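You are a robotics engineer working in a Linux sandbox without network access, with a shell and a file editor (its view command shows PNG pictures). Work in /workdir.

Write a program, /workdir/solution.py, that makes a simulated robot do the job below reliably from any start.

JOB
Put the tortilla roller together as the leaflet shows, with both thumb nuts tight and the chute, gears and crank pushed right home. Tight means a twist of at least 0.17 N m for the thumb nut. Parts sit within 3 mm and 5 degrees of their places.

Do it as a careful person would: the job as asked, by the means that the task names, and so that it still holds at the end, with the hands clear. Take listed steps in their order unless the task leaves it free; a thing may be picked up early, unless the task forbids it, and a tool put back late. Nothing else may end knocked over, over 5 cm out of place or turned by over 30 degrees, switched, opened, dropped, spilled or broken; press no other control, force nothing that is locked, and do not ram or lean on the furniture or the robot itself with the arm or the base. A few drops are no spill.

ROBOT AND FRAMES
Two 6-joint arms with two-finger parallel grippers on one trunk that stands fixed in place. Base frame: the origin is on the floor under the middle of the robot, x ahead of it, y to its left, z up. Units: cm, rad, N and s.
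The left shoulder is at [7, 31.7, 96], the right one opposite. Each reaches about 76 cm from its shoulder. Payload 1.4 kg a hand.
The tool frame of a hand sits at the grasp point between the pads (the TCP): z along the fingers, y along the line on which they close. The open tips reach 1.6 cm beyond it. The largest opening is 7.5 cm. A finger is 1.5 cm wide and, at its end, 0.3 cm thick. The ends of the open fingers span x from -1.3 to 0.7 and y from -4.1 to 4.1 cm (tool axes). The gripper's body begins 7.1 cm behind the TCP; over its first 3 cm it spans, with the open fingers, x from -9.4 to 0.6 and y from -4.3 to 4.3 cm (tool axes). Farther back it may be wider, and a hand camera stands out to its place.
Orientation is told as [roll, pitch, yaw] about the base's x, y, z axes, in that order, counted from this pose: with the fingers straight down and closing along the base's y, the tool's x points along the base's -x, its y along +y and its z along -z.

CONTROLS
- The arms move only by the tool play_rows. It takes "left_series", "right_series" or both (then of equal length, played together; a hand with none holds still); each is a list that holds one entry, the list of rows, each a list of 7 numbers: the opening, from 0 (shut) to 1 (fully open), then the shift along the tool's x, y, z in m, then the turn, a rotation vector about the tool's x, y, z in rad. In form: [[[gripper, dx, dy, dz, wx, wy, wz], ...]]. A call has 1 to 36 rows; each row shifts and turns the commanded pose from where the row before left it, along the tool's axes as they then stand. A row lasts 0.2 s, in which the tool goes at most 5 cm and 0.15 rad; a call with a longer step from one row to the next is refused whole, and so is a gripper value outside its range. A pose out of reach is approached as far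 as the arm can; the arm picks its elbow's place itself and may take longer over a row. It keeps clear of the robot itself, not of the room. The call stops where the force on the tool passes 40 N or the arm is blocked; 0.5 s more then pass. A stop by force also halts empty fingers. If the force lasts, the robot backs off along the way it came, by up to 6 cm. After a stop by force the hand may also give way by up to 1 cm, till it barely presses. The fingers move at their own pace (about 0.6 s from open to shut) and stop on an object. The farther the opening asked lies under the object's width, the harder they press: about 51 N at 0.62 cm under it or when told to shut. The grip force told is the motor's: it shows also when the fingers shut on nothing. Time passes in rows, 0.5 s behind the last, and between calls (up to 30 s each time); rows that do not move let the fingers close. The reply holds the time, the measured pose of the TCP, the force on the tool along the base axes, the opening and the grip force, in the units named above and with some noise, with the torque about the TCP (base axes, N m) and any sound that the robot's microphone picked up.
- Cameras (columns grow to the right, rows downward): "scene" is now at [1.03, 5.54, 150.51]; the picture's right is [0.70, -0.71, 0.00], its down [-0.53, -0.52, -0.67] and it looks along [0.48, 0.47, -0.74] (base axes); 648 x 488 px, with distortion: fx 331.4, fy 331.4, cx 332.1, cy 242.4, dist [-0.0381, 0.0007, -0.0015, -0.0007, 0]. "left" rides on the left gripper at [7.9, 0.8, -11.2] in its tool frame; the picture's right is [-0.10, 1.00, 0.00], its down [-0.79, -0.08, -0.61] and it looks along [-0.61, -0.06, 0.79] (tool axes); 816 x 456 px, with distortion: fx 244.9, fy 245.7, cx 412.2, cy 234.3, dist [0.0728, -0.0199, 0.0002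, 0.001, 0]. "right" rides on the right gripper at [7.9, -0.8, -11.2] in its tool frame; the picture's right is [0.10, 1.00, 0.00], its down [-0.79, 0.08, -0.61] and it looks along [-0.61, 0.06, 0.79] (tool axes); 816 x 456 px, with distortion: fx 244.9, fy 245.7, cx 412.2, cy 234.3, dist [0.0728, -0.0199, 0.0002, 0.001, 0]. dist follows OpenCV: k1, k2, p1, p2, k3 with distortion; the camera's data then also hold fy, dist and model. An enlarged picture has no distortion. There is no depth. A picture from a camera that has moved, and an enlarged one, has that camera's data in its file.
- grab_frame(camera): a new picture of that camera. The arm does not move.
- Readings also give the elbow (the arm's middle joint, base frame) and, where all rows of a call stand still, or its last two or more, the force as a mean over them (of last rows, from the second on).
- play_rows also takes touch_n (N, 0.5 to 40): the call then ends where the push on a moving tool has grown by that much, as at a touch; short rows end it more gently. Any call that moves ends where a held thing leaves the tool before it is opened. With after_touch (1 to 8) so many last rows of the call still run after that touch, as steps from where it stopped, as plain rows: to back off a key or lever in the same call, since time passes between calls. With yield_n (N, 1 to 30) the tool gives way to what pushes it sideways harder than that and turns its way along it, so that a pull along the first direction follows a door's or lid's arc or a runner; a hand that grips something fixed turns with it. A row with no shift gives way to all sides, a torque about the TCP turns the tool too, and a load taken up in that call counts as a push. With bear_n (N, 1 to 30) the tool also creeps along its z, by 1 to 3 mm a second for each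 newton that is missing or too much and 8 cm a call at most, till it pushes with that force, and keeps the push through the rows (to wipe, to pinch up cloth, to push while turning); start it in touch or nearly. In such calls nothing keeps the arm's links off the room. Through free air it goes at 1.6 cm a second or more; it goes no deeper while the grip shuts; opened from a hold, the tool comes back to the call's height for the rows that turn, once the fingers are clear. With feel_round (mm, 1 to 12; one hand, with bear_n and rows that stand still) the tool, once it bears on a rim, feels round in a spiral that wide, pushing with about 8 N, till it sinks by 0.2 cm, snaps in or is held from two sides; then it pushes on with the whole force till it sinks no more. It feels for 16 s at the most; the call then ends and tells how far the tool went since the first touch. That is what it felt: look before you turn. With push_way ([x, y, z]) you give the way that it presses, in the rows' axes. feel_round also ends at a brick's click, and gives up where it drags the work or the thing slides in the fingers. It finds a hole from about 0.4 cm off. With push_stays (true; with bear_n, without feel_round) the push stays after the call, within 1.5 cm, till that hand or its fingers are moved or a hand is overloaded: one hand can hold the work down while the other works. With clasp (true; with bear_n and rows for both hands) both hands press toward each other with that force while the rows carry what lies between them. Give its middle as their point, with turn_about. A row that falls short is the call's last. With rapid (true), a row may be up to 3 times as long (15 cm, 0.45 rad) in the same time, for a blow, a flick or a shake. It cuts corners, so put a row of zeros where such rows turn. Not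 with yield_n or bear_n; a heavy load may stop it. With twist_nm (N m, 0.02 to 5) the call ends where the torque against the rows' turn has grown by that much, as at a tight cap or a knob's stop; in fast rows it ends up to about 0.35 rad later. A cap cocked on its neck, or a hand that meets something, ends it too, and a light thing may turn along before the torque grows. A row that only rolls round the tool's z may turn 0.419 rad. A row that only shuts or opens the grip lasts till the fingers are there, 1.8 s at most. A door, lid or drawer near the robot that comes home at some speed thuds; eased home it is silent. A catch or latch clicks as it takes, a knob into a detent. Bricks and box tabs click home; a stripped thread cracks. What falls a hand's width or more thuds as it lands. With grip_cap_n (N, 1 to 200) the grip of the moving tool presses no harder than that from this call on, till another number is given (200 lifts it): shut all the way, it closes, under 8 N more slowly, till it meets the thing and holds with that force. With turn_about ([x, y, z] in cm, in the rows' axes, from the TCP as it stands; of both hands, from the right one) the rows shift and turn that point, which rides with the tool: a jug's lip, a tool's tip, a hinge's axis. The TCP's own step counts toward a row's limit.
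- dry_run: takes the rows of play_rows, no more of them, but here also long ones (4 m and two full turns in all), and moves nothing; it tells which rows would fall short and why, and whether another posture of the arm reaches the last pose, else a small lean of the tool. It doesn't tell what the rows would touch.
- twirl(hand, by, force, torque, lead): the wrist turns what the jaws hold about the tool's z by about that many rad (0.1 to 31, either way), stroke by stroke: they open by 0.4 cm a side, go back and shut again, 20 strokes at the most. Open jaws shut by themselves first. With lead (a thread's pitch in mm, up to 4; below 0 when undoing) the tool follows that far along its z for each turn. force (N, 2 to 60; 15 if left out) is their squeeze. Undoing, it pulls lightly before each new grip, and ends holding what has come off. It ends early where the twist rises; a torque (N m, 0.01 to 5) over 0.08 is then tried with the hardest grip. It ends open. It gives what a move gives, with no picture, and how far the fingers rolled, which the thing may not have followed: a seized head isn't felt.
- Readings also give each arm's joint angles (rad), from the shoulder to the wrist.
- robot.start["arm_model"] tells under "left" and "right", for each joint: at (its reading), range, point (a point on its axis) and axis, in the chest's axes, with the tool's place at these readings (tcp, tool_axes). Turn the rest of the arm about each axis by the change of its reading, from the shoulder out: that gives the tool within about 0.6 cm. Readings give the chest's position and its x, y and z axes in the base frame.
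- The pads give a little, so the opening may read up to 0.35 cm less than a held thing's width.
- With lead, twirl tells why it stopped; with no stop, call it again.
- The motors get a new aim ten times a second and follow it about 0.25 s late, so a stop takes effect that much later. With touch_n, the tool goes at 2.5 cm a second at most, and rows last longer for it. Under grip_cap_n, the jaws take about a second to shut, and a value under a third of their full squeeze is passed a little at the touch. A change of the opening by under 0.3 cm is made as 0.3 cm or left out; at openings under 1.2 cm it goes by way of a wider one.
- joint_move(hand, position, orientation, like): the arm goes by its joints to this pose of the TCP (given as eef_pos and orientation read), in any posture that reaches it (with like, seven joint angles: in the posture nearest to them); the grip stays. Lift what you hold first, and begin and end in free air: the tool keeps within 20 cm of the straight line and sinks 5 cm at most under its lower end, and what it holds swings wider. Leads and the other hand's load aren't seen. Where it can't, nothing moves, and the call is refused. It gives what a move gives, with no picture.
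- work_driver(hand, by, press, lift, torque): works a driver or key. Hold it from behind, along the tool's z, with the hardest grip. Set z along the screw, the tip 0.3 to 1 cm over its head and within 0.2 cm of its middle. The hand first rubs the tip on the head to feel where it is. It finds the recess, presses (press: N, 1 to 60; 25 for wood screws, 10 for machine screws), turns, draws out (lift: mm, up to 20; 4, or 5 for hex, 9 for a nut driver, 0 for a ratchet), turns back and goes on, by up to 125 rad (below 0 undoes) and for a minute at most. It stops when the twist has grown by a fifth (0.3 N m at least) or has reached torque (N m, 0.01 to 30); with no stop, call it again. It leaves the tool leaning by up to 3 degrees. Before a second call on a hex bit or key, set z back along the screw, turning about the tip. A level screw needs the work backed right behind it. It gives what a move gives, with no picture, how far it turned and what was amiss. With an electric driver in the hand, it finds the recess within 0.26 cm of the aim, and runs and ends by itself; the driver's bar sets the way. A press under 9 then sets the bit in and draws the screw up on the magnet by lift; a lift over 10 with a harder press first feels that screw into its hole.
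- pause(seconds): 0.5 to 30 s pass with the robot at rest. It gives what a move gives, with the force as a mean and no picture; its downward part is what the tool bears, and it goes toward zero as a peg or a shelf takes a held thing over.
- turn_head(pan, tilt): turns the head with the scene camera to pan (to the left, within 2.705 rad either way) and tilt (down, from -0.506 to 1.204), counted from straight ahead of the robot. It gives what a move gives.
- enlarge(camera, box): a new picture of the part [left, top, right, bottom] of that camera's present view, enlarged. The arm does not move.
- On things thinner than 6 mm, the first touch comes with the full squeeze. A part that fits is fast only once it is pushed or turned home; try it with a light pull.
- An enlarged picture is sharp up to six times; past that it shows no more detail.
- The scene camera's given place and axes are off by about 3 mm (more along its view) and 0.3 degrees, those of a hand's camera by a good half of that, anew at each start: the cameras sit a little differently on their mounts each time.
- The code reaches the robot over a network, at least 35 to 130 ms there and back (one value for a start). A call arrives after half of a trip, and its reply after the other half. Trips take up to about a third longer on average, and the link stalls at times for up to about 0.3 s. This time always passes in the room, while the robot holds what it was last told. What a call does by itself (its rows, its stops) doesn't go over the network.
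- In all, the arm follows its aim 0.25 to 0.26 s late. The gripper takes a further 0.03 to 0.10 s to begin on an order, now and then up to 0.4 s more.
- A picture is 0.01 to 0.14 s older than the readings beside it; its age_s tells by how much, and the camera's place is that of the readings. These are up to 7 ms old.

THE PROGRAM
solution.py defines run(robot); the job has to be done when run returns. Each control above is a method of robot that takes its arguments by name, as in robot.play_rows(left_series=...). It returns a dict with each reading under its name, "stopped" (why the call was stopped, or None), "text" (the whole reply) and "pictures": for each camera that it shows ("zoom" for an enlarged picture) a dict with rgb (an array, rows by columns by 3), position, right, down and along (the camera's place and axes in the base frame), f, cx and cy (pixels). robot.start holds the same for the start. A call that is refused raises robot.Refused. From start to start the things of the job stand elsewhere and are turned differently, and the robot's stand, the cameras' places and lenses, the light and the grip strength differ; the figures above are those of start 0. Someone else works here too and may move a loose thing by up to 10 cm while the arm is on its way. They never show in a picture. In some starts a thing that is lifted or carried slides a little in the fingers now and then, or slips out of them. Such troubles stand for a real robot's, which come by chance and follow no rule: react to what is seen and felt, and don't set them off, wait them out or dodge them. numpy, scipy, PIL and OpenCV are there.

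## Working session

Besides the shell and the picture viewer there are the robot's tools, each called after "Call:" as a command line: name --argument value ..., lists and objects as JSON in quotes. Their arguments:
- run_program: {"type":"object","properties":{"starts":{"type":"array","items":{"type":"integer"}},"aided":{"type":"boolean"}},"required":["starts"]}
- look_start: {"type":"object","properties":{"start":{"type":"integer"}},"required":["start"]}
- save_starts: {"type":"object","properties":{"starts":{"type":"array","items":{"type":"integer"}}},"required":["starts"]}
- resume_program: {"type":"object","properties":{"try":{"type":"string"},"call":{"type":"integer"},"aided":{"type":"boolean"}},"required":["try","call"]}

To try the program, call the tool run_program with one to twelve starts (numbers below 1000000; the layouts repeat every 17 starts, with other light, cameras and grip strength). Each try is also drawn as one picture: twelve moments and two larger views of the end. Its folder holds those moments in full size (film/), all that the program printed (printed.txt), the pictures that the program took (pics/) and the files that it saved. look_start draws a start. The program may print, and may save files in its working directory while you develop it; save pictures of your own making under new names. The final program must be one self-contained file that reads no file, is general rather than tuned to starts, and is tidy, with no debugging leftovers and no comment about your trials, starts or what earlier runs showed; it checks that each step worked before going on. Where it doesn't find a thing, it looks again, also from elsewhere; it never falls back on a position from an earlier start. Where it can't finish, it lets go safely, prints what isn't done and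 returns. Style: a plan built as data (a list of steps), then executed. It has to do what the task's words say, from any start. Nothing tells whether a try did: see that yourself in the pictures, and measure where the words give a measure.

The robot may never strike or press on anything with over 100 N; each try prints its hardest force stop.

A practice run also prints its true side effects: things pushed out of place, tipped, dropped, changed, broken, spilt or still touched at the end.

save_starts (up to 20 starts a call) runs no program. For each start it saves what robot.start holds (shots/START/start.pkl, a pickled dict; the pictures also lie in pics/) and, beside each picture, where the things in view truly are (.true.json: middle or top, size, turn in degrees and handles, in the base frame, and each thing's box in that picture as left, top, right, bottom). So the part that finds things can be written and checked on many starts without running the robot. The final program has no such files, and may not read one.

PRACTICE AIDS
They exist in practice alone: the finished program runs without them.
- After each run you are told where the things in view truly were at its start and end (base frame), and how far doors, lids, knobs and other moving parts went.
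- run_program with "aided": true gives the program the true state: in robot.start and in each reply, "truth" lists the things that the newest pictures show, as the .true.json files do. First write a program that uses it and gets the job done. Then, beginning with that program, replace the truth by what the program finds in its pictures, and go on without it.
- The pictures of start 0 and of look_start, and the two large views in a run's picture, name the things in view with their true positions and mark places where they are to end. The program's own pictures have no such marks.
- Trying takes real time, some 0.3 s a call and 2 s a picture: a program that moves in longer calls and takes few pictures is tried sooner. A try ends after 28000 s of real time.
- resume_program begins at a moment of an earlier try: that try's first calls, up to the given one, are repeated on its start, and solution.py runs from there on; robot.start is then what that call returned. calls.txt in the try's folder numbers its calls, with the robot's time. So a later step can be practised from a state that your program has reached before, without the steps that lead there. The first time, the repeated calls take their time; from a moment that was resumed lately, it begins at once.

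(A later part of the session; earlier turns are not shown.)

```bash
cd /workdir; cat src/i_hands.py
```

```text
# ---------------------------------------------------------------- handling parts

FRAME_BOX = corners((-9, -8, 3), (9, 8, 14))
FIT_FLOOR = np.diag(np.array([0.012] * 3 + [0.0006] * 3) ** 2)
SIGHTING_STARTS = [(None, 0), (6, 0), *((20, start) for start in np.random.default_rng(0).normal(size=(6, 6)) * 0.8)]
# Where to offer a part, time after time: along the line in which its place is least sure, across that, and how twisted.
OFFERS = [(0, 0, 0), (0.16, 0, 0), (-0.16, 0, 0), (0.08, 0.14, 0.08), (0.08, -0.14, -0.08), (0.3, 0, 0), (0, 0, -0.08), (0, 0, 0.08),
          (-0.08, 0.14, 0), (-0.08, -0.14, 0), (0.24, 0.14, 0), (0.24, -0.14, 0), (-0.3, 0, 0)]


def travel(room, arm, end, pace=3.5):
    """Takes the arm round everything to these joint angles, with the part that it holds."""
    carry = room.carry if room.carry and room.carry.arm is arm else None
    load = carry and moved(carry.held, carry.part.kind.skin)
    way = route(arm, arm.angles, end, max(arm.opening, arm.asked), room.obstacles(arm, [carry and carry.part]), load)
    if way is None:
        raise Trouble(f'the {arm.name} arm finds no free way')
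    stopped = arm.follow(way, pace)
    if stopped:
        raise Trouble(f'the {arm.name} arm was stopped: {stopped}')


def park(room, but=None):
    for arm in room.arms:
        if arm is not but and norm(arm.angles - arm.home) > 0.1:
            travel(room, arm, arm.home)


def go_to(room, arm, tool):
    park(room, arm)
    travel(room, arm, angles_for(arm.side, tool))


def fit_frame(room, view, doubt, pivot):
    fits = []
    for reach, start in SIGHTING_STARTS:
        fits.append(Fit(FRAME, room.frame, [view], doubt, reach, pivot, 1200, start))
        fit = max(fits, key=lambda fit: fit.match + fit.weakest - 0.008 * fit.state @ fit.state)
        if len(fits) > 1 and (fit.weakest > 0.5 or fit.count < 120):
            break
    return fit


def sight(room, arm, points=None, without=(), more=()):
    """Looks at the frame, twice if it surprises, and so learns where the hand truly is.
    Returns the view, or None if the frame isn't made out."""
    pivot = moved(room.frame, (0, 0, 8))
    for again in range(2):
        if again:
            arm.rest()
        view = arm.look(moved(room.frame, FRAME_BOX) if points is None else points)
        view.blocked_by += room.sights(without) + list(more)
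        fit = fit_frame(room, view, 1.5 * arm.doubt(pivot), pivot)
        if fit.count < 120 or (fit.match > 0.5 and norm(fit.state) < 2.5):
            break
    if fit.match < 0.5 or fit.count < 120 or (fit.weakest < 0.42 and norm(fit.state) > 2.5):
        return None
    arm.learn(room.frame @ inverse(fit.pose) @ arm.pose, fit.spread + FIT_FLOOR, pivot)
    view.pose, view.blocked_by = arm.pose @ arm.mount, [(hand_shape(arm.opening), arm.pose)]
    return view


def close_up(room, arm, points, without):
    view = arm.look(points)
    view.blocked_by += room.sights([room.board, *without]) + [(FRAME, room.frame)]
    return view


def tools_at(point, azimuths, leans, rolls, contact):
    """Tool poses that put the contact (tool axes) on the point, leaning from straight down toward each azimuth."""
    turns = np.array([(azimuth, -lean, roll) for azimuth in azimuths for lean in leans for roll in rolls])
    tools = np.tile(np.eye(4), (len(turns), 1, 1))
    tools[:, :3, :3] = Rotation.from_euler('ZYZ', turns).as_matrix() @ DOWNWARD
    tools[:, :3, 3] = point - tools[:, :3, :3] @ contact
    return tools


def effort(arm, angles):
    return np.linalg.norm((angles - arm.angles) * JOINT_LEVERS, axis=1) / 60 + 0.1 / arm.slack(angles)


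def balance_colours(room, camera):
    """Frees the head's or a hand's pictures of their colour cast, by the look of the table."""
    spots, camera.gains = moved(room.frame, TABLE_SPOTS[TABLE_SPOTS[:, 1] < 10]), 1
    camera.gains = camera.look(spots).gains_for(spots, TABLE_COLOUR)


def calibrate(room, arm):
    """Shows the frame to the hand's camera in a few unlike postures; tells whether it was made out in enough of them."""
    arm.check_mount()
    tried, seen = [], 0
    for _ in range(8):
        options = viewpoints(room, arm, moved(room.frame, (0, 0, 7)), (28, 34) if seen else (32, 40), 4 if seen else 6)[0]
        if not len(options) or seen == 4:
            break
        price = effort(arm, options)
        for angles in tried:
            price += 4 * np.exp(-np.linalg.norm((options - angles) * [2, 2, 2, 1.5, 1.5, 0.8], axis=1))
        travel(room, arm, options[np.argmin(price)])
        if not seen:
            balance_colours(room, arm)
        tried.append(arm.angles)
        seen += sight(room, arm) is not None
    return seen >= 3


def calibrate_arms(room):
    for arm in room.arms:
        park(room, arm)
        if arm not in room.hands and calibrate(room, arm):
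            room.hands.append(arm)
    if not room.hands:
        raise Trouble('neither hand makes out the frame')


def look_from(room, target, price_of, distances=(18, 22), arms=None):
    """Takes a hand's camera to where it sees the target freely, from a direction with a low price. Returns the arm."""
    obstacles, offers = room.obstacles(None), []
    for arm in arms or room.hands:
        angles, eyes = viewpoints(room, arm, target, distances, 2.5)
        if len(angles):
            ways = (eyes - target) / np.linalg.norm(eyes - target, axis=1, keepdims=True)
            gaps = obstacles.distance(target + ways[:, None] * np.arange(3, 16.0)[:, None], 1.0).min(1)
            prices = effort(arm, angles) + price_of(ways) + 5 * (1 - np.maximum(gaps, 0))
            offers.append((prices.min(), arm, angles[prices.argmin()]))
    if not offers:
        raise Trouble('no hand can look there')
    _, arm, angles = min(offers, key=lambda offer: offer[0])
    park(room, arm)
    arm.asked = WIDEST
    travel(room, arm, angles)
    return arm


def best_of(fits):
    return max(fits, key=lambda fit: fit.match)


def phases(kind):
    """The turns from which to fit a part with teeth or ridges."""
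    pitch = {GEAR: TOOTH, NUT: RIDGE}.get(kind)
    return [turn(kind.axle, share * pitch) for share in (0, -1 / 3, 1 / 3)] if pitch else [np.eye(4)]


def fit_lying(kind, pose, view, shifts, yaw, most=700, tilt=0.005):
    """Fits a part that lies on something. A gear is fitted by its patch of colour first, then by its teeth."""
    def doubt(shifts, yaw):
        free = leeway(pose, shifts, (tilt, tilt, yaw))
        return free if kind.axle is None else np.column_stack([free, np.append(np.zeros(3), pose[:3, :3] @ kind.axle * 0.05)])

    if kind is GEAR and shifts[0] > 0.2:
        patches = view.stencil('gold', 0.7 * view.focal[0] / moved(inverse(view.pose), pose[:3, 3])[2])
        pose = Fit(GEAR_BLANK, pose, [patches], leeway(pose, shifts, (tilt, tilt, yaw)), most=280).pose
        shifts, yaw = np.minimum(shifts, 0.15), min(yaw, 0.05)
    return best_of(Fit(kind.shape, pose @ phase, [view], doubt(shifts, yaw), most=most) for phase in phases(kind))


def end_match(kind, pose, view):
    """How well the two tips of a roller show where they would be with it lying this way round."""
    lengthwise, scores = unit(np.subtract(*view.project(moved(pose, (X, -X))))), []
    for spin in np.arange(12) * np.pi / 24:
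        outline = Outline(kind.shape, pose @ turn(X, spin), view, 2500)
        x = outline.points[:, 0]
        tips = ((x < kind.shape.low[0] + 0.15) | (x > kind.shape.high[0] - 0.15)) & (np.abs(outline.across @ lengthwise) > 0.6)
        scores.append(outline.support()[tips].sum() / (tips.sum() + 3) if tips.any() else 0)
    return np.mean(np.sort(scores)[-4:])


def right_way_round(kind, pose, view, trust=1.0):
    """The roller's pose, turned end for end if its tips speak against it; the more it is trusted, the plainer they must."""
    other = turn(Z, np.pi, pose[:3, 3]) @ pose
    return other if end_match(kind, other, view) > (1 + 2 * trust) * end_match(kind, pose, view) + 0.15 * trust else pose


def refit(room, arm, part, shifts=(0.5, 0.5, 0.35), yaw=0.06):
    """Looks at a lying part from the hand and corrects its pose. Returns the view."""
    kind, view = part.kind, close_up(room, arm, part.corners(1.0 + shifts[0]), [part])
    fit = fit_lying(kind, part.pose, view, shifts, yaw)
    if fit.match < 0.65 or fit.weakest < 0.45:
        around = (fit_lying(kind, shift(*M[:3, 0]) @ part.pose, view, (0.5, 0.5, 0.2), 0.08) for M in spins(Z, 6))
        wider = best_of([fit_lying(kind, part.pose, view, (1.2, 1.2, 0.3), 0.15), *around])
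        fit = wider if wider.match > fit.match + 0.05 else fit
    if fit.match < (0.7 if shifts[0] > 0.2 else 0.5) and kind in room.toppled and not part.perched:
        spot = shift(*part.centre[:2], room.ground(part.centre))
        other = best_of(fit_lying(kind, spot @ pose, view, (0.8, 0.8, 0.15), 0.1, 280) for pose in lying(kind, kind.rests))
        fit = other if other.match > max(0.6, fit.match + 0.07) else fit
    if fit.match < 0.6:
        leaning = best_of(fit_lying(kind, turn(M[:3, 0], 0.17, part.centre) @ part.pose, view, (0.6, 0.6, 0.3), 0.08, tilt=0.06) for M in spins(Z, 8))
        fit = leaning if leaning.match > max(0.55, fit.match + 0.12) else fit
    if fit.match < 0.5 or fit.weakest < 0.3 or fit.count < 60:
        part.perched, part.lost = False, True
        room.toppled.add(kind)
        room.missed_at[kind].append(part.centre)
        raise Trouble(f'the {kind.name} is not where it was')
    part.pose = fit.pose
    return view


class Carry:
    """A part in a hand; `held` is its pose in the tool's axes."""

    def __init__(self, room, part, hold):
        self.room, self.part, self.arm, self.width = room, part, hold.arm, hold.width
        self.held, self.match = inverse(hold.grip), 0.7

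    @property
    def pose(self):
        return self.arm.pose @ self.held

    def tool_for(self, pose):
        return pose @ inverse(self.held)

    def gripping(self):
        return max(self.width - 0.6, 0.1) < self.arm.opening < self.width + 0.5

    def block(self, view):
        view.blocked_by = view.blocked_by[:1] + self.room.sights([self.part, self.room.board]) + [(FRAME, self.room.frame)]
        return view

    def made_out(self):
        """Looks closely at how the part lies in the hand, and tells whether it is found there, or else is out of sight."""
        kind, tool, best = self.part.kind, self.arm.pose, None
        self.part.pose = self.pose
        view = self.block(self.arm.look(self.part.corners(1.0)))
        pinched, swings = moved(tool, (0, 0, 1)), [(3, k * 0.15) for k in range(-7, 8) if k and kind is CRANK]
        for scale, swing in ((1, 0), (3, 0), (8, 0), *swings):
            doubt = leeway(tool, np.array([0.15, 0.04, 0.15]) * scale, np.array([0.015, 0.04, 0.015]) * scale, tool)
            fit = Fit(kind.shape, turn(self.pose[:3, 0], swing, pinched) @ self.pose, [view], doubt, pivot=pinched)
            if best is None or fit.match + fit.weakest > best.match + best.weakest + 0.08:
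                best = fit
            if best.match > self.match - 0.07 and best.weakest > 0.45:
                break
            if best.count < 40:
                return True
        if best.match < 0.45 or best.weakest < 0.25:
            return False
        self.held, self.part.pose, self.match = inverse(tool) @ best.pose, best.pose, best.match
        return True

    def inspect(self):
        if not (self.gripping() and self.made_out()):
            raise Trouble(f'the {self.part.kind.name} has slipped')

    def has_slid(self, view):
        """Whether a wider view shows the part elsewhere in the hand than it was."""
        tool = self.arm.pose
        doubt = np.hstack([leeway(tool, (0.1, 0.1, 0.01), 0, view.pose)[:, :3], leeway(tool, 0, (0.01, 0.03, 0.01), tool)[:, 3:]])
        fit = Fit(self.part.kind.shape, self.pose, [self.block(view)], doubt)
        change = doubt @ fit.state
        return fit.match < self.match - 0.1 or norm(change[:3]) > 0.06 or norm(change[3:]) * self.part.kind.size > 0.15

    def bring(self, pose):
        travel(self.room, self.arm, angles_for(self.arm.side, self.tool_for(pose)), 2.5)

    def watch(self):
        """Looks at the part with the scene camera, and so learns where the hand is."""
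        view = self.room.scene(self.part.corners(1.0), [self.part])
        view.blocked_by.append((FRAME, self.room.frame))
        pivot = self.part.centre
        fit = Fit(self.part.kind.shape, self.pose, [view], 2 * self.arm.doubt(pivot), pivot=pivot)
        if fit.match < 0.55 or fit.count < 120:
            return False
        self.arm.learn(self.tool_for(fit.pose), fit.spread + 9 * FIT_FLOOR, pivot)
        return True

    def measure(self):
        """Finds the part's pose from what the cameras see of it and of the frame."""
        self.part.pose = self.pose
        points = np.vstack([self.part.corners(0.5), moved(self.room.frame, FRAME_BOX)])
        view = sight(self.room, self.arm, points, [self.part], [(self.part.kind.shape, self.pose)])
        if view is None or not self.gripping() or self.has_slid(view):
            self.inspect()
        known = (self.part.kind.size > 12 and self.watch()) or view is not None
        self.part.pose = self.pose
        return known

    def align(self, pose, within):
        """Brings the part exactly to a pose that it is near, unless it has turned far in the hand. Tells whether it did."""
        for _ in range(3):
            known = self.measure()
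            miss = gap(self.pose, pose)
            if norm(miss[3:]) > 0.2:
                return False
            if known and norm(miss[:3]) < within and norm(miss[3:]) * max(self.part.kind.size, 6) < 3 * within:
                break
            self.arm.glide(self.tool_for(pose))
        return True

    def offer(self, near, inside, unsure=None):
        """Offers the part to its opening, each time a little elsewhere, till it has gone in. Tells whether it has."""
        way = unit((inside - near)[:3, 3])
        sideways = unit(np.cross(way, (self.arm.pose @ self.arm.mount - self.pose)[:3, 3] if unsure is None else unsure))
        across = np.array([np.cross(sideways, way), sideways])
        for *offset, twist in OFFERS:
            aside = nudge(np.append(offset @ across, way * twist * (self.part.kind in (GEAR, CRANK))), near[:3, 3])
            self.arm.play([self.tool_for(shift(*-way * back) @ aside @ near) for back in (0.5, 0.5, 0.25, 0.05)])
            self.measure()
            self.arm.play([self.tool_for(aside @ between(near, inside, share)) for share in (0, 0.05, 0.15, 0.3, 0.5, 0.75, 1)])
            self.measure()
            miss = gap(inside, self.pose)
            if miss[:3] @ way > -0.33 and norm(across @ miss[:3]) < 0.5 and norm(across @ miss[3:]) < 0.12:
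                return True
            self.arm.glide(shift(*-way * (0.4 + norm((inside - near)[:3, 3]))) @ self.arm.pose)
        return False

    def lead(self, pose, touch=10):
        """Takes the part slowly to the pose, unless it meets something."""
        self.arm.glide(self.tool_for(pose), 0.4, touch_n=touch)

    def short_of(self, pose, way):
        return float((pose[:3, 3] - self.pose[:3, 3]) @ way)

    def draw_back(self, poses):
        """Takes the part out the way it came. Tells whether it comes."""
        return not any(self.arm.glide(self.tool_for(pose), 0.6, touch_n=28) for pose in poses[1::-1])

    def let_go(self):
        """Opens the hand and draws it back. Tells whether it comes free."""
        start, self.part.pose, self.room.carry = self.arm.pose, self.pose, None
        self.arm.grip(self.width + self.part.kind.release)
        stopped = self.arm.glide(self.arm.pose @ shift(z=-3), 0.6)
        return not stopped or norm(gap(start, self.arm.pose)[:3]) > 1

    def take_again(self):
        self.arm.grip(0)
        self.room.carry = self

    def abandon(self):
        """Lets go without knowing how the part comes to rest."""
        self.let_go()
        self.part.lost = True
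        self.room.toppled.add(self.part.kind)


def hover(room, planner):
    """Takes a hand over the lying part and makes sure of its place. Returns the hold to take."""
    part = planner.part
    for tries in range(4):
        hold, believed = part.pose is not None and planner.hold(room.hands), part.pose
        if not hold:
            break
        arm, tool = hold.arm, believed @ hold.same @ hold.grip @ shift(*HOVER * hold.side)
        wide = min(hold.width + 3, WIDEST)
        arm.asked = wide if clearance(arm, angles_for(arm.side, tool), wide, room.obstacles(None)) > 0.7 else hold.width + REACH_IN
        go_to(room, arm, tool)
        if norm(part.centre - room.frame[:3, 3]) < 22:
            sight(room, arm)
        view = refit(room, arm, part)
        if not tries and room.ground(part.centre) > TABLE and norm(gap(believed, part.pose)[:2]) > 1.6:
            survey(room)
            continue
        if part.kind in ROLLERS:
            part.pose = right_way_round(part.kind, part.pose, view)
        hold = planner.hold([arm], arm.pose)
        if hold is not None and norm(gap(tool, part.pose @ hold.same @ hold.grip @ shift(*HOVER * hold.side)) * [1, 1, 1, 5, 5, 5]) < 2.5:
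            return hold
    raise Trouble(f'no hand can take the {part.kind.name}')


def pinch(room, part, hold):
    """Goes down from where the hand hovers, and shuts it on the part."""
    arm, grip = hold.arm, hold.same @ hold.grip
    arm.asked = hold.width + REACH_IN
    arm.glide(part.pose @ grip @ shift(*2 * hold.side))
    refit(room, arm, part, (0.15, 0.15, 0.15), 0.02)
    tool = part.pose @ grip
    room.poor_holds.append(tool)
    touched = arm.play([tool @ shift(*far * hold.side) for far in (1.8, 1.6, 1.2, 0.7, 0.25, 0)], touch_n=20)
    if arm.home_in(tool, 0.12, 1) or touched and norm(gap(arm.pose, tool)[:3]) > 0.3:
        arm.glide(tool @ shift(*HOVER * hold.side))
        raise Trouble(f'the hand met something on its way to the {part.kind.name}')
    arm.grip(0)
    room.carry = Carry(room, part, hold)


def lift(carry):
    """Lifts the part a little, and puts it back if it doesn't lie in the hand as it should."""
    arm, part, start = carry.arm, carry.part, carry.arm.pose
    arm.glide(shift(z=3.5 if part.perched else 1.5) @ start, 0.5)
    if not (carry.gripping() and carry.made_out()):
        arm.glide(start, 0.5, touch_n=15)
        carry.abandon()
        raise Trouble(f'the {part.kind.name} is not held well')
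    part.perched = False
    carry.room.missed_at[part.kind].clear()
    carry.room.poor_holds.pop()


def drag(carry, poses):
    """Draws the part through these poses and leaves it there."""
    tools = [carry.tool_for(pose) for pose in poses]
    carry.arm.play([step for a, b in zip([carry.arm.pose, *tools], tools) for step in carry.arm.line(a, b, 0.7)])
    carry.abandon()


def put_down(carry, entry):
    """Sets the part on the table. Tells whether it is sure to lie as planned."""
    pose, planned = entry.poses[-1], carry.tool_for(entry.poses[-1])
    carry.bring(entry.poses[0])
    sure = carry.made_out() and np.allclose(entry.rest, pose) and norm(gap(planned, carry.tool_for(pose))[3:]) < 0.12
    carry.arm.glide(carry.tool_for(pose) if sure else planned, 0.4, touch_n=12)
    carry.let_go() if sure else carry.abandon()
    carry.part.pose = entry.rest
    return sure
```

```bash
cd /workdir; cat src/k_steps.py
```

```text
# ---------------------------------------------------------------- the ways in: poses to pass, and how to seat the part

def chute_entries(goal):
    return [Entry([goal @ shift(0, y, z) for y, z in ((-13.9, 1.7), (-13.4, 1.7), (-12.4, 1.7), (-5.4, 1.5), (-5.4, 0))])]


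def roller_entries(goal):
    return [Entry([shift(z=z) @ goal for z in (4.35, *np.linspace(2.65, drop, 5))], 1.5 * drop) for drop in np.arange(6) * 0.3]


def bar_entries(goal):
    return [Entry([shift(z=z) @ goal for z in (3.5, 2.5, 1.6, 0)])]


def nut_entries(goal):
    return [Entry([shift(z=z) @ goal for z in (2.5, 1.5, 0.65)])]


def gear_entries(goal):
    return [Entry([goal @ shift(-out) for out in (3.4, 2.3, 1.4, short)], cost) for short, cost in ((0, 0), (0.45, 1.5), (0.85, 2.5), (1.1, 4))]


def crank_entries(goal):
    """The crank may go on its square any way round but with its arm toward the plain roller's end, which stands out."""
    backward = np.cross(Z, goal[:3, 0])
    return [Entry([pose @ shift(out) for out in (3.8, 2.6, 1.7, short)], 2 * short + 1 - pose[2, 2])
            for short in (0, 0.5, 1.0) for pose in goal @ np.array(spins(X, 4)) if -pose[:3, 2] @ backward < 0.9]


def hopper_entries(goal):
    return [Entry([shift(z=z) @ goal for z in (4.5, 2.4, 1.5, 0)])]


def seat_chute(carry, poses, way):
    if not carry.offer(poses[1], poses[2], carry.room.frame[:3, 0]):
        return False
    for pose in poses[3:]:
        carry.lead(pose, 12)
    carry.measure()
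    return carry.short_of(poses[-1], way) < 1 and carry.short_of(poses[-1], -Z) < 0.6


def seat_roller(carry, poses, way):
    carry.arm.home_in(carry.tool_for(poses[1]), 0.1, pace=0.5)
    for _ in range(2):
        carry.lead(poses[-1])
        carry.measure()
        ends = moved(carry.pose, (WALL_X * X, -WALL_X * X))[:, 2]
        if ends.max() < min(poses[-1][2, 3] + 0.6, TABLE + WALL_TOP + 0.1):
            return True
    return False


def seat_firmly(carry, poses, way):
    """Offers the part to its opening and feeds it on along the way, with a wiggle where it catches."""
    if not carry.offer(poses[1], poses[2]):
        return False
    for wiggle in (0, 0.06, -0.06):
        end = shift(*way * 0.1) @ turn(way, wiggle, poses[-1][:3, 3]) @ poses[-1]
        carry.lead(end, 9)
        carry.measure()
        if carry.short_of(poses[-1], way) < 0.3:
            return True
    return carry.short_of(poses[-1], way) < 0.55


def seat_nut(carry, poses, way):
    """Sets the nut on the tip of its stud and gives it a first turn, pressing lightly."""
    arm = carry.arm
    if not carry.offer(poses[1], poses[2]):
        return False
    start = [turn(Z, -0.1 * k, carry.pose[:3, 3]) @ shift(z=-0.03 * min(k, 4)) @ arm.pose for k in range(1, 9)]
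    angles = angles_for(arm.side, np.array(start))
    gaps = clearance(arm, angles, arm.opening, carry.room.obstacles(arm, [carry.part]))
    free = (arm.slack(angles) > 0.08) & (angles[:, 2] > STRETCHED) & (gaps > 0.05)
    if free[0]:
        arm.play(start[:np.cumprod(free).sum()])
        carry.measure()
    return norm(gap(poses[2], carry.pose)[:3]) < 0.65


# ---------------------------------------------------------------- the steps

def home_of(room, slot, pose=None):
    """The slot's place, turned as the given pose is about the axis that the part may turn on."""
    home = room.frame @ shift(*slot.place)
    if pose is None:
        return home
    if slot.kind.axle is None and slot.shaft is None:
        return min(home @ slot.kind.alike, key=lambda M: norm(gap(M, pose)[3:]))
    axle = Z if slot.kind is NUT else X
    if (home[:3, :3] @ axle) @ (pose[:3, :3] @ axle) < 0 and slot.kind is GEAR:
        home = home @ turn(Z, np.pi)
    return home @ turn(axle, turn_of(inverse(home) @ pose) @ axle)


def view_from_head(room, part):
    park(room)
    view = register(room, 0.2, part.corners(1.0))
    if view is None:
        raise Trouble('the frame is not made out')
    view.blocked_by = room.sights([part]) + [(FRAME, room.frame)]
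    return view


def view_from_hand(room, part):
    outward = unit(part.centre - moved(room.frame, (0, 5, 4)))
    arm = look_from(room, part.centre, lambda ways: -3 * ways @ outward, (22, 27))
    sight(room, arm)
    return close_up(room, arm, part.corners(1.5), [part])


def fit_in_slot(room, slot, view):
    part, out = room.part_in(slot), room.frame[:3, :3] @ slot.out
    home, spin = home_of(room, slot, part.pose), 0.08 if part.kind is CRANK else 0.03 if slot.shaft else 0.006
    doubt = leeway(home, 0.05 + 0.15 * np.abs(slot.out) + 0.08 * X, (spin, 0.006, 0.006), room.frame)

    def best(poses):
        fits = [Fit(part.kind.shape, pose, [view], doubt, pivot=pose[:3, 3], most=500) for pose in poses]
        return max(fits, key=lambda fit: fit.match - 0.012 * norm(fit.state))

    turns = {CRANK: np.arange(-15, 17) * 0.2, GEAR: np.arange(-1, 2) * TOOTH / 3}.get(part.kind, [0])
    believed = shift(*out * ((part.pose - home)[:3, 3] @ out)) @ home
    home = home_of(room, slot, best([believed @ turn(X, angle) for angle in turns]).pose)
    return best([shift(*out * far) @ home for far in np.arange(0, slot.loose + 1, 0.45)])


def gauge(room, slot):
    """How far from home the part in this slot sits, as the scene camera sees it, or else a hand's."""
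    part, out = room.part_in(slot), room.frame[:3, :3] @ slot.out
    for view_of in (view_from_head, view_from_hand):
        view = view_of(room, part)
        fit = fit_in_slot(room, slot, view)
        pose = right_way_round(part.kind, fit.pose, view) if part.kind in ROLLERS else fit.pose
        miss = moved(inverse(home_of(room, slot)), pose[:3, 3])
        far = float(miss @ slot.out)
        if pose is not fit.pose or (fit.match > 0.6 and abs(miss[0]) > slot.aside):
            break
        if fit.match > 0.45 and far < slot.loose:
            part.pose = shift(*out * far * (far > 0.3)) @ home_of(room, slot, pose)
            return far
    part.slot, part.pose, part.perched, part.lost = None, pose, fit.match > 0.55, fit.match <= 0.55
    room.toppled.add(part.kind)
    raise Trouble(f'the {part.kind.name} is not in its place')


CORNER_UP = 52 * DEG


def read_square(room, slot, attempt):
    """Looks closely at the square end of the roller that takes this slot's part. Returns how far it is turned."""
    axle, side = home_of(room, slot.shaft), np.sign(slot.place[0])
    wanted = room.frame[:3, :3] @ unit((side * (0.85, 0.5, 0.7)[attempt % 3], -0.35, (0.45, 0.75, 0.6)[attempt % 3]))
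    target = moved(axle, side * 9.8 * X)
    arm = look_from(room, target, lambda ways: -5 * ways @ wanted)
    sight(room, arm)
    view = close_up(room, arm, target + corners((-2, -2, -1), (2, 2, 1)), [room.part_in(slot.shaft)])
    stub = axle if side < 0 else axle @ shift(RIGHT_END - LEFT_END) @ turn(Z, np.pi)
    doubt = leeway(axle, (0.15, 0.06, 0.06), (0.12, 0.004, 0.004), axle)
    fit = best_of(Fit(STUB, stub @ turn(X, k * np.pi / 12), [view], doubt) for k in range(6))
    if fit.match < 0.5:
        raise Trouble('the end of the roller is not made out')
    across = fit.pose[:3, 1] @ axle[:3, :3]
    return np.arctan2(across[2], across[1])


def reach_for(room, part, stages, opening):
    """Of these rows of tool poses, which touch the part from the third on, takes the best up to its second pose.
    Returns the arm and that row's number."""
    around = room.obstacles(None, [other for other in room.parts if other is part or other.kind in ROLLERS])
    offers = []
    for arm in room.hands:
        angles, prices = strain(arm, stages)
        gaps = clearance(arm, angles[:, :2], opening, room.obstacles(None)), clearance(arm, angles[:, 2:], opening, around)
        prices = prices + squeeze(gaps[0].min(1)) + squeeze(gaps[1].min(1)) + 0.5 * np.abs(angles[:, 0, 0])
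        offers.append((prices.min(), arm, prices.argmin()))
    price, arm, best = min(offers, key=lambda offer: offer[0])
    if not np.isfinite(price):
        raise Trouble(f'no hand can get at the {part.kind.name}')
    arm.grip(opening)
    go_to(room, arm, stages[best, 0])
    sight(room, arm)
    arm.home_in(stages[best, 1])
    return arm, best


def turn_roller(room, slot, start, by):
    """Pinches the square at the roller's right end and turns it on by this angle, or back by the rest of a quarter turn."""
    pinches = [way[0] for way in all_round(grips((10.3, 0, 0), Y, -Z, 0.85, (0.45,), range(-60, 61, 15)), spins(X, 4))]
    tools = np.array([[home_of(room, slot) @ turn(X, start + share * angle) @ grip for share in (0, 0, 0, *eased(8), 1)]
                      for grip in pinches for angle in (by, by - np.pi / 2)])
    tools[:, [0, 1, -1]] = tools[:, [0, 1, -1]] @ np.array([shift(z=z) for z in (-3, -1.2, -3)])
    arm, best = reach_for(room, room.part_in(slot), tools, 2.2)
    arm.home_in(tools[best, 2])
    arm.grip(0)
    arm.play(tools[best, 3:-1])
    arm.grip(2.2)
    arm.glide(tools[best, -1], 0.6)


def square_for(room, slot, attempt):
    """How far the square that takes this slot's part is turned. For the crank, it is first stood on a corner."""
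    angle = read_square(room, slot, attempt)
    for _ in range(2 * (slot.kind is CRANK)):
        if abs(wrap(angle - CORNER_UP, np.pi / 2)) > 18 * DEG:
            turn_roller(room, slot.shaft, angle, (CORNER_UP - angle) % (np.pi / 2))
            angle = read_square(room, slot, attempt)
    return angle


def read_hole(room, part):
    """Looks at the gear's face and finds how its square hole is turned."""
    for steep in (0.75, 0.55, 0.9):
        arm = look_from(room, part.centre, lambda ways: 5 * np.abs(np.abs(ways @ part.pose[:3, 0]) - steep))
        view = refit(room, arm, part)
        poses, scores = part.pose @ np.array(spins(X, 28)[:7]), []
        for pose in poses:
            outline = Outline(GEAR.shape, pose, view, 4000)
            hole = np.linalg.norm(outline.points[:, 1:], axis=1) < 0.8
            scores.append(outline.support()[hole].sum() / (hole.sum() + 3))
        if max(scores) > max(0.35, 1.15 * sorted(scores)[-2]):
            part.pose = poses[np.argmax(scores)]
            return
    raise Trouble('the hole of the gear is not made out')


def choose_part(room, slot):
    """The loose part of the slot's kind that is easiest to take."""
    def price(part):
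        grip = min(pick_costs(room, arm, part, part.pose).min() for arm in room.hands)
        return min(grip, 20) + 0.05 * norm(part.centre - home_of(room, slot)[:3, 3])

    parts = [part for part in room.parts if part.kind is slot.kind and part.slot is None and part.pose is not None]
    if not parts:
        room.wanted[slot.kind] += 1
        raise Trouble(f'no {slot.kind.name} is to be seen')
    room.wanted[slot.kind] = 0
    return min(parts, key=price)


def take(room, planner):
    """Lifts the planner's part and returns the carry; or drags it to where it is easier to take, and returns None."""
    hold = hover(room, planner)
    pinch(room, planner.part, hold)
    if hold.drag is None:
        lift(room.carry)
    else:
        drag(room.carry, hold.drag)
        survey(room)
    return room.carry


CHUTE_WAY = [box((-7.1, -14.5, 0), (7.1, -9.5, 9)), box((-7.1, -23, 2.4), (7.1, -9.5, 9))]
TURNING_PLACES = [[box((x - 8.2, -24.6, 0), (x + 8.2, -9.5, 9))] for x in (0, 2, -2, 4, -4)]


def parts_in(room, solids):
    loose = [part for part in room.parts if len(part.kind.grips) and part.kind is not CHUTE and part.pose is not None]
    return [part for part in loose if Obstacles(solids).distance(moved(part.pose, part.kind.skin), 1.0).min() < 0]


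def set_aside(room, solids):
    """Takes the parts that lie in these solids elsewhere."""
    for _ in range(8):
        for part in parts_in(room, solids)[:1]:
            planner = Planner(room, part, keep_free=solids)
            if take(room, planner) and not put_down(room.carry, planner.entry(room.carry, rest_first=True)):
                survey(room)
    if parts_in(room, solids):
        raise Trouble('something still lies in the way')


def clear_the_way(room):
    """Makes room for the chute to pass, and to be set down on its way if it has to be turned round."""
    way = placed(CHUTE_WAY, room.frame)
    set_aside(room, way)
    hold = Planner(room, choose_part(room, BASE), chute_entries(home_of(room, BASE))).hold(room.hands)
    if hold is None or hold.cost > 3 * DETOUR:
        set_aside(room, way + min((placed(place, room.frame) for place in TURNING_PLACES), key=lambda place: len(parts_in(room, place))))


def stays_in(carry, slot, poses):
    """Seats the part, or else draws it back. Tells whether it stays at the slot: seated, fallen out of the hand, or caught."""
    with contextlib.suppress(Trouble):
        if slot.seat(carry, poses, -carry.room.frame[:3, :3] @ slot.out):
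            return True
    return carry.arm.opening < 0.1 or not carry.draw_back(poses)


def put_in(room, slot):
    """Fetches a part and seats it in the slot, setting it down on the way where it needs another grip."""
    part, misses = choose_part(room, slot), 0
    for _ in range(10):
        if room.carry is None:
            goal = home_of(room, slot) @ turn(X, square_for(room, slot, misses) if slot.shaft else 0)
            if part.kind is GEAR:
                read_hole(room, part)
            planner, misses_here = Planner(room, part, slot.entries(goal)), 0
            if not take(room, planner):
                part = choose_part(room, slot)
                continue
        carry = room.carry
        entry = planner.entry(carry, rest_first=misses_here == 2)
        if entry.rest is not None:
            if not put_down(carry, entry):
                survey(room)
                part = choose_part(room, slot)
            continue
        carry.bring(entry.poses[0])
        if not carry.align(entry.poses[0], 0.25):
            continue
        if stays_in(carry, slot, entry.poses):
            if carry.let_go():
                part.slot = slot.name
                gauge(room, slot)
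                return
            carry.take_again()
            carry.draw_back(entry.poses)
            carry.inspect()
        misses, misses_here = misses + 1, misses_here + 1
    raise Trouble(f'the {part.kind.name} does not go in')


def reach_to_push(room, part, tools, opening, way, far):
    """Takes the fingertips just short of the part with the best of these tool poses. Returns the arm and that pose."""
    arm, best = reach_for(room, part, np.stack([shift(*way * share) @ tools for share in (-2, -0.7, far / 2, far)], 1), opening)
    return arm, tools[best]


def push_chute(room, part, way, far, firmness):
    """Pushes on the chute's slope with the shut fingertips, which slip on a little once it is home."""
    azimuths = heading(room.frame) + np.arange(60, 121, 15) * DEG
    spot, leans = moved(part.pose, (0, -5.8, 0.85)), np.arange(35, 66, 5) * DEG
    tools = np.concatenate([tools_at(spot, azimuths, leans, [roll * DEG], np.array([FINGER_EDGE, 0.27 * np.sign(roll), FINGER_END]))
                            for roll in range(-90, 91, 30)])
    arm, tool = reach_to_push(room, part, tools, 0, way, far + 1.3)
    arm.glide(shift(*way * 0.5) @ tool, 0.4)
    arm.glide(shift(*way * (far + 1.3) - Z * (0.15 + 0.04 * far)) @ tool, 0.4, touch_n=15 + 8 * firmness)
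    arm.glide(shift(z=0.5) @ arm.pose @ shift(z=-3), 0.6)


def push_hub(room, part, way, far, firmness):
    """Pushes a gear or the crank along its shaft with a fingertip on either side of the hole."""
    face = part.pose[:3, 3] - way * (0.8 if part.kind is GEAR else 2.2)
    downs = [rotation(way * tilt * DEG) @ -Z for tilt in range(-70, 71, 5)]
    tools = np.array([rigid(np.array([way, np.cross(z, way), z]).T, face) @ turn(Y, lean * DEG) @ shift(-0.6, 0, -1.45)
                      for z in downs for lean in (15, 25, 35, 45)])
    arm, tool = reach_to_push(room, part, tools, 1.4, way, far)
    arm.bear(way, 8 + 4 * firmness, 12)
    arm.bear(way, 1, 4)
    arm.glide(shift(*-way * 2) @ arm.pose, 0.6)


def push_home(room, slot):
    part, way = room.part_in(slot), -room.frame[:3, :3] @ slot.out
    for firmness in range(3):
        far = max((home_of(room, slot) - part.pose)[:3, 3] @ way, 0)
        (push_chute if part.kind is CHUTE else push_hub)(room, part, way, far, firmness)
        part.pose = shift(*way * far) @ part.pose
        if gauge(room, slot) < 0.17:
            return
    raise Trouble(f'the {part.kind.name} does not go home')


def keep_home(room, slot):
    if gauge(room, slot) > 0.13:
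        push_home(room, slot)


NUT_OPENING, TIGHT = 3.4, 0.42


def best_stroke(room, nut):
    """The arm and the tool poses for the longest clockwise stroke round the nut's axis."""
    point, obstacles, offers = moved(nut.pose, (0, 0, 1.15)), room.obstacles(None, [nut]), []
    for arm, lean, roll in itertools.product(room.hands, np.arange(0, 56, 5) * DEG, (0, np.pi)):
        azimuths = np.arctan2(point[1] - 30 * arm.side, point[0] - 6) + np.arange(180, -180, -5) * DEG
        tools = tools_at(point, azimuths, [lean], [roll], np.array([-0.1, 0, 1.1]))
        angles = angles_for(arm.side, tools)
        free = (arm.slack(angles) > 0.08) & (angles[:, 2] > STRETCHED)
        if free.any():
            free[free] = clearance(arm, angles[free], NUT_OPENING, obstacles) > 0.15
            run_ = max(np.split(np.arange(len(free)), np.flatnonzero(~free)), key=len)[1:]
            offers.append((len(run_) - 6 * lean, arm, tools[run_]))
    worth, arm, tools = max(offers, key=lambda offer: offer[0], default=(0, None, None))
    if worth < 4:
        raise Trouble('no hand can turn the nut')
    return arm, tools


def nut_height(room, arm, slot):
    nut, seat = room.part_in(slot), home_of(room, slot)
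    doubt = leeway(seat, (0.05, 0.05, 0.2), (0.01, 0.01, 0.06))
    for _ in range(2):
        sight(room, arm)
        view = close_up(room, arm, nut.corners(1.0), [nut])
        fit = best_of(Fit(NUT.shape, nut.pose @ phase, [view], doubt) for phase in phases(NUT))
        if fit.match > 0.45:
            return np.clip(fit.pose[2, 3] - seat[2, 3], 0, 1)
        arm.glide(shift(z=2) @ arm.pose, 0.6)
    gauge(room, slot)
    raise Trouble('the nut is not made out on its stud')


def tighten(room, slot):
    """Runs the nut down stroke by stroke; where it resists, twists it on little by little and measures the torque."""
    nut, seat = room.part_in(slot), home_of(room, slot)
    arm, tools = best_stroke(room, nut)
    first, sweep = shift(z=seat[2, 3] - nut.pose[2, 3]) @ tools[0], (len(tools) - 1) * 5 * DEG
    high, resists, tight, gripped = nut.pose[2, 3] - seat[2, 3], False, False, False

    def tool_at(angle, above=0.0):
        return turn(Z, -angle, seat[:3, 3]) @ shift(z=high + above) @ first

    def twist():
        return arm.told('wrist_torque')[2] + np.cross((arm.pose - seat)[:3, 3] / 100, arm.force)[2]

    def stroke(start, end, opening, pace, above=0.0, **options):
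        angles = start + (end - start) * np.array([0, 0, *eased(int(abs(end - start) / pace) + 3)])
        return arm.play([tool_at(angle, above) for angle in angles], [opening] * len(angles), rapid=True, **options)

    arm.asked = NUT_OPENING
    go_to(room, arm, tool_at(0, 2.5))
    for count in range(int(12 * 2 * np.pi / sweep)):
        if count % 5 == 0 or not gripped:
            high = nut_height(room, arm, slot)
        arm.home_in(tool_at(0), 0.3)
        before = arm.pose
        if resists:
            arm.grip(0)
            for _ in range(min(int(sweep / 0.06), 9)):
                arm.play([turn(Z, -0.06, seat[:3, 3]) @ arm.pose])
                if tight := twist() > TIGHT:
                    break
            resists = twist() > TIGHT / 2
        else:
            resists = stroke(0, sweep, 0, 0.16 if high < 0.12 else 0.28, twist_nm=0.7 * TIGHT) or twist() > 0.7 * TIGHT
        gripped = abs(arm.opening - 2.25) < 0.4
        resists, tight = resists and gripped, tight and gripped
        if tight:
            break
        turned = np.clip(wrap(-turn_of(arm.pose @ inverse(before))[2] - sweep / 2) + sweep / 2, 0, sweep)
        high = max(high - 0.1 * turned / (2 * np.pi), 0)
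        nut.pose = shift(z=high) @ seat
        if not gripped:
            arm.glide(shift(z=2) @ arm.pose, 0.6)
        stroke(turned, 0, NUT_OPENING, 0.33, 0 if gripped else 2)
    arm.grip(NUT_OPENING)
    arm.glide(shift(z=2.5) @ arm.pose, 0.6)
    if gauge(room, slot) > 0.25 or not tight:
        raise Trouble('the nut is not tight')
```

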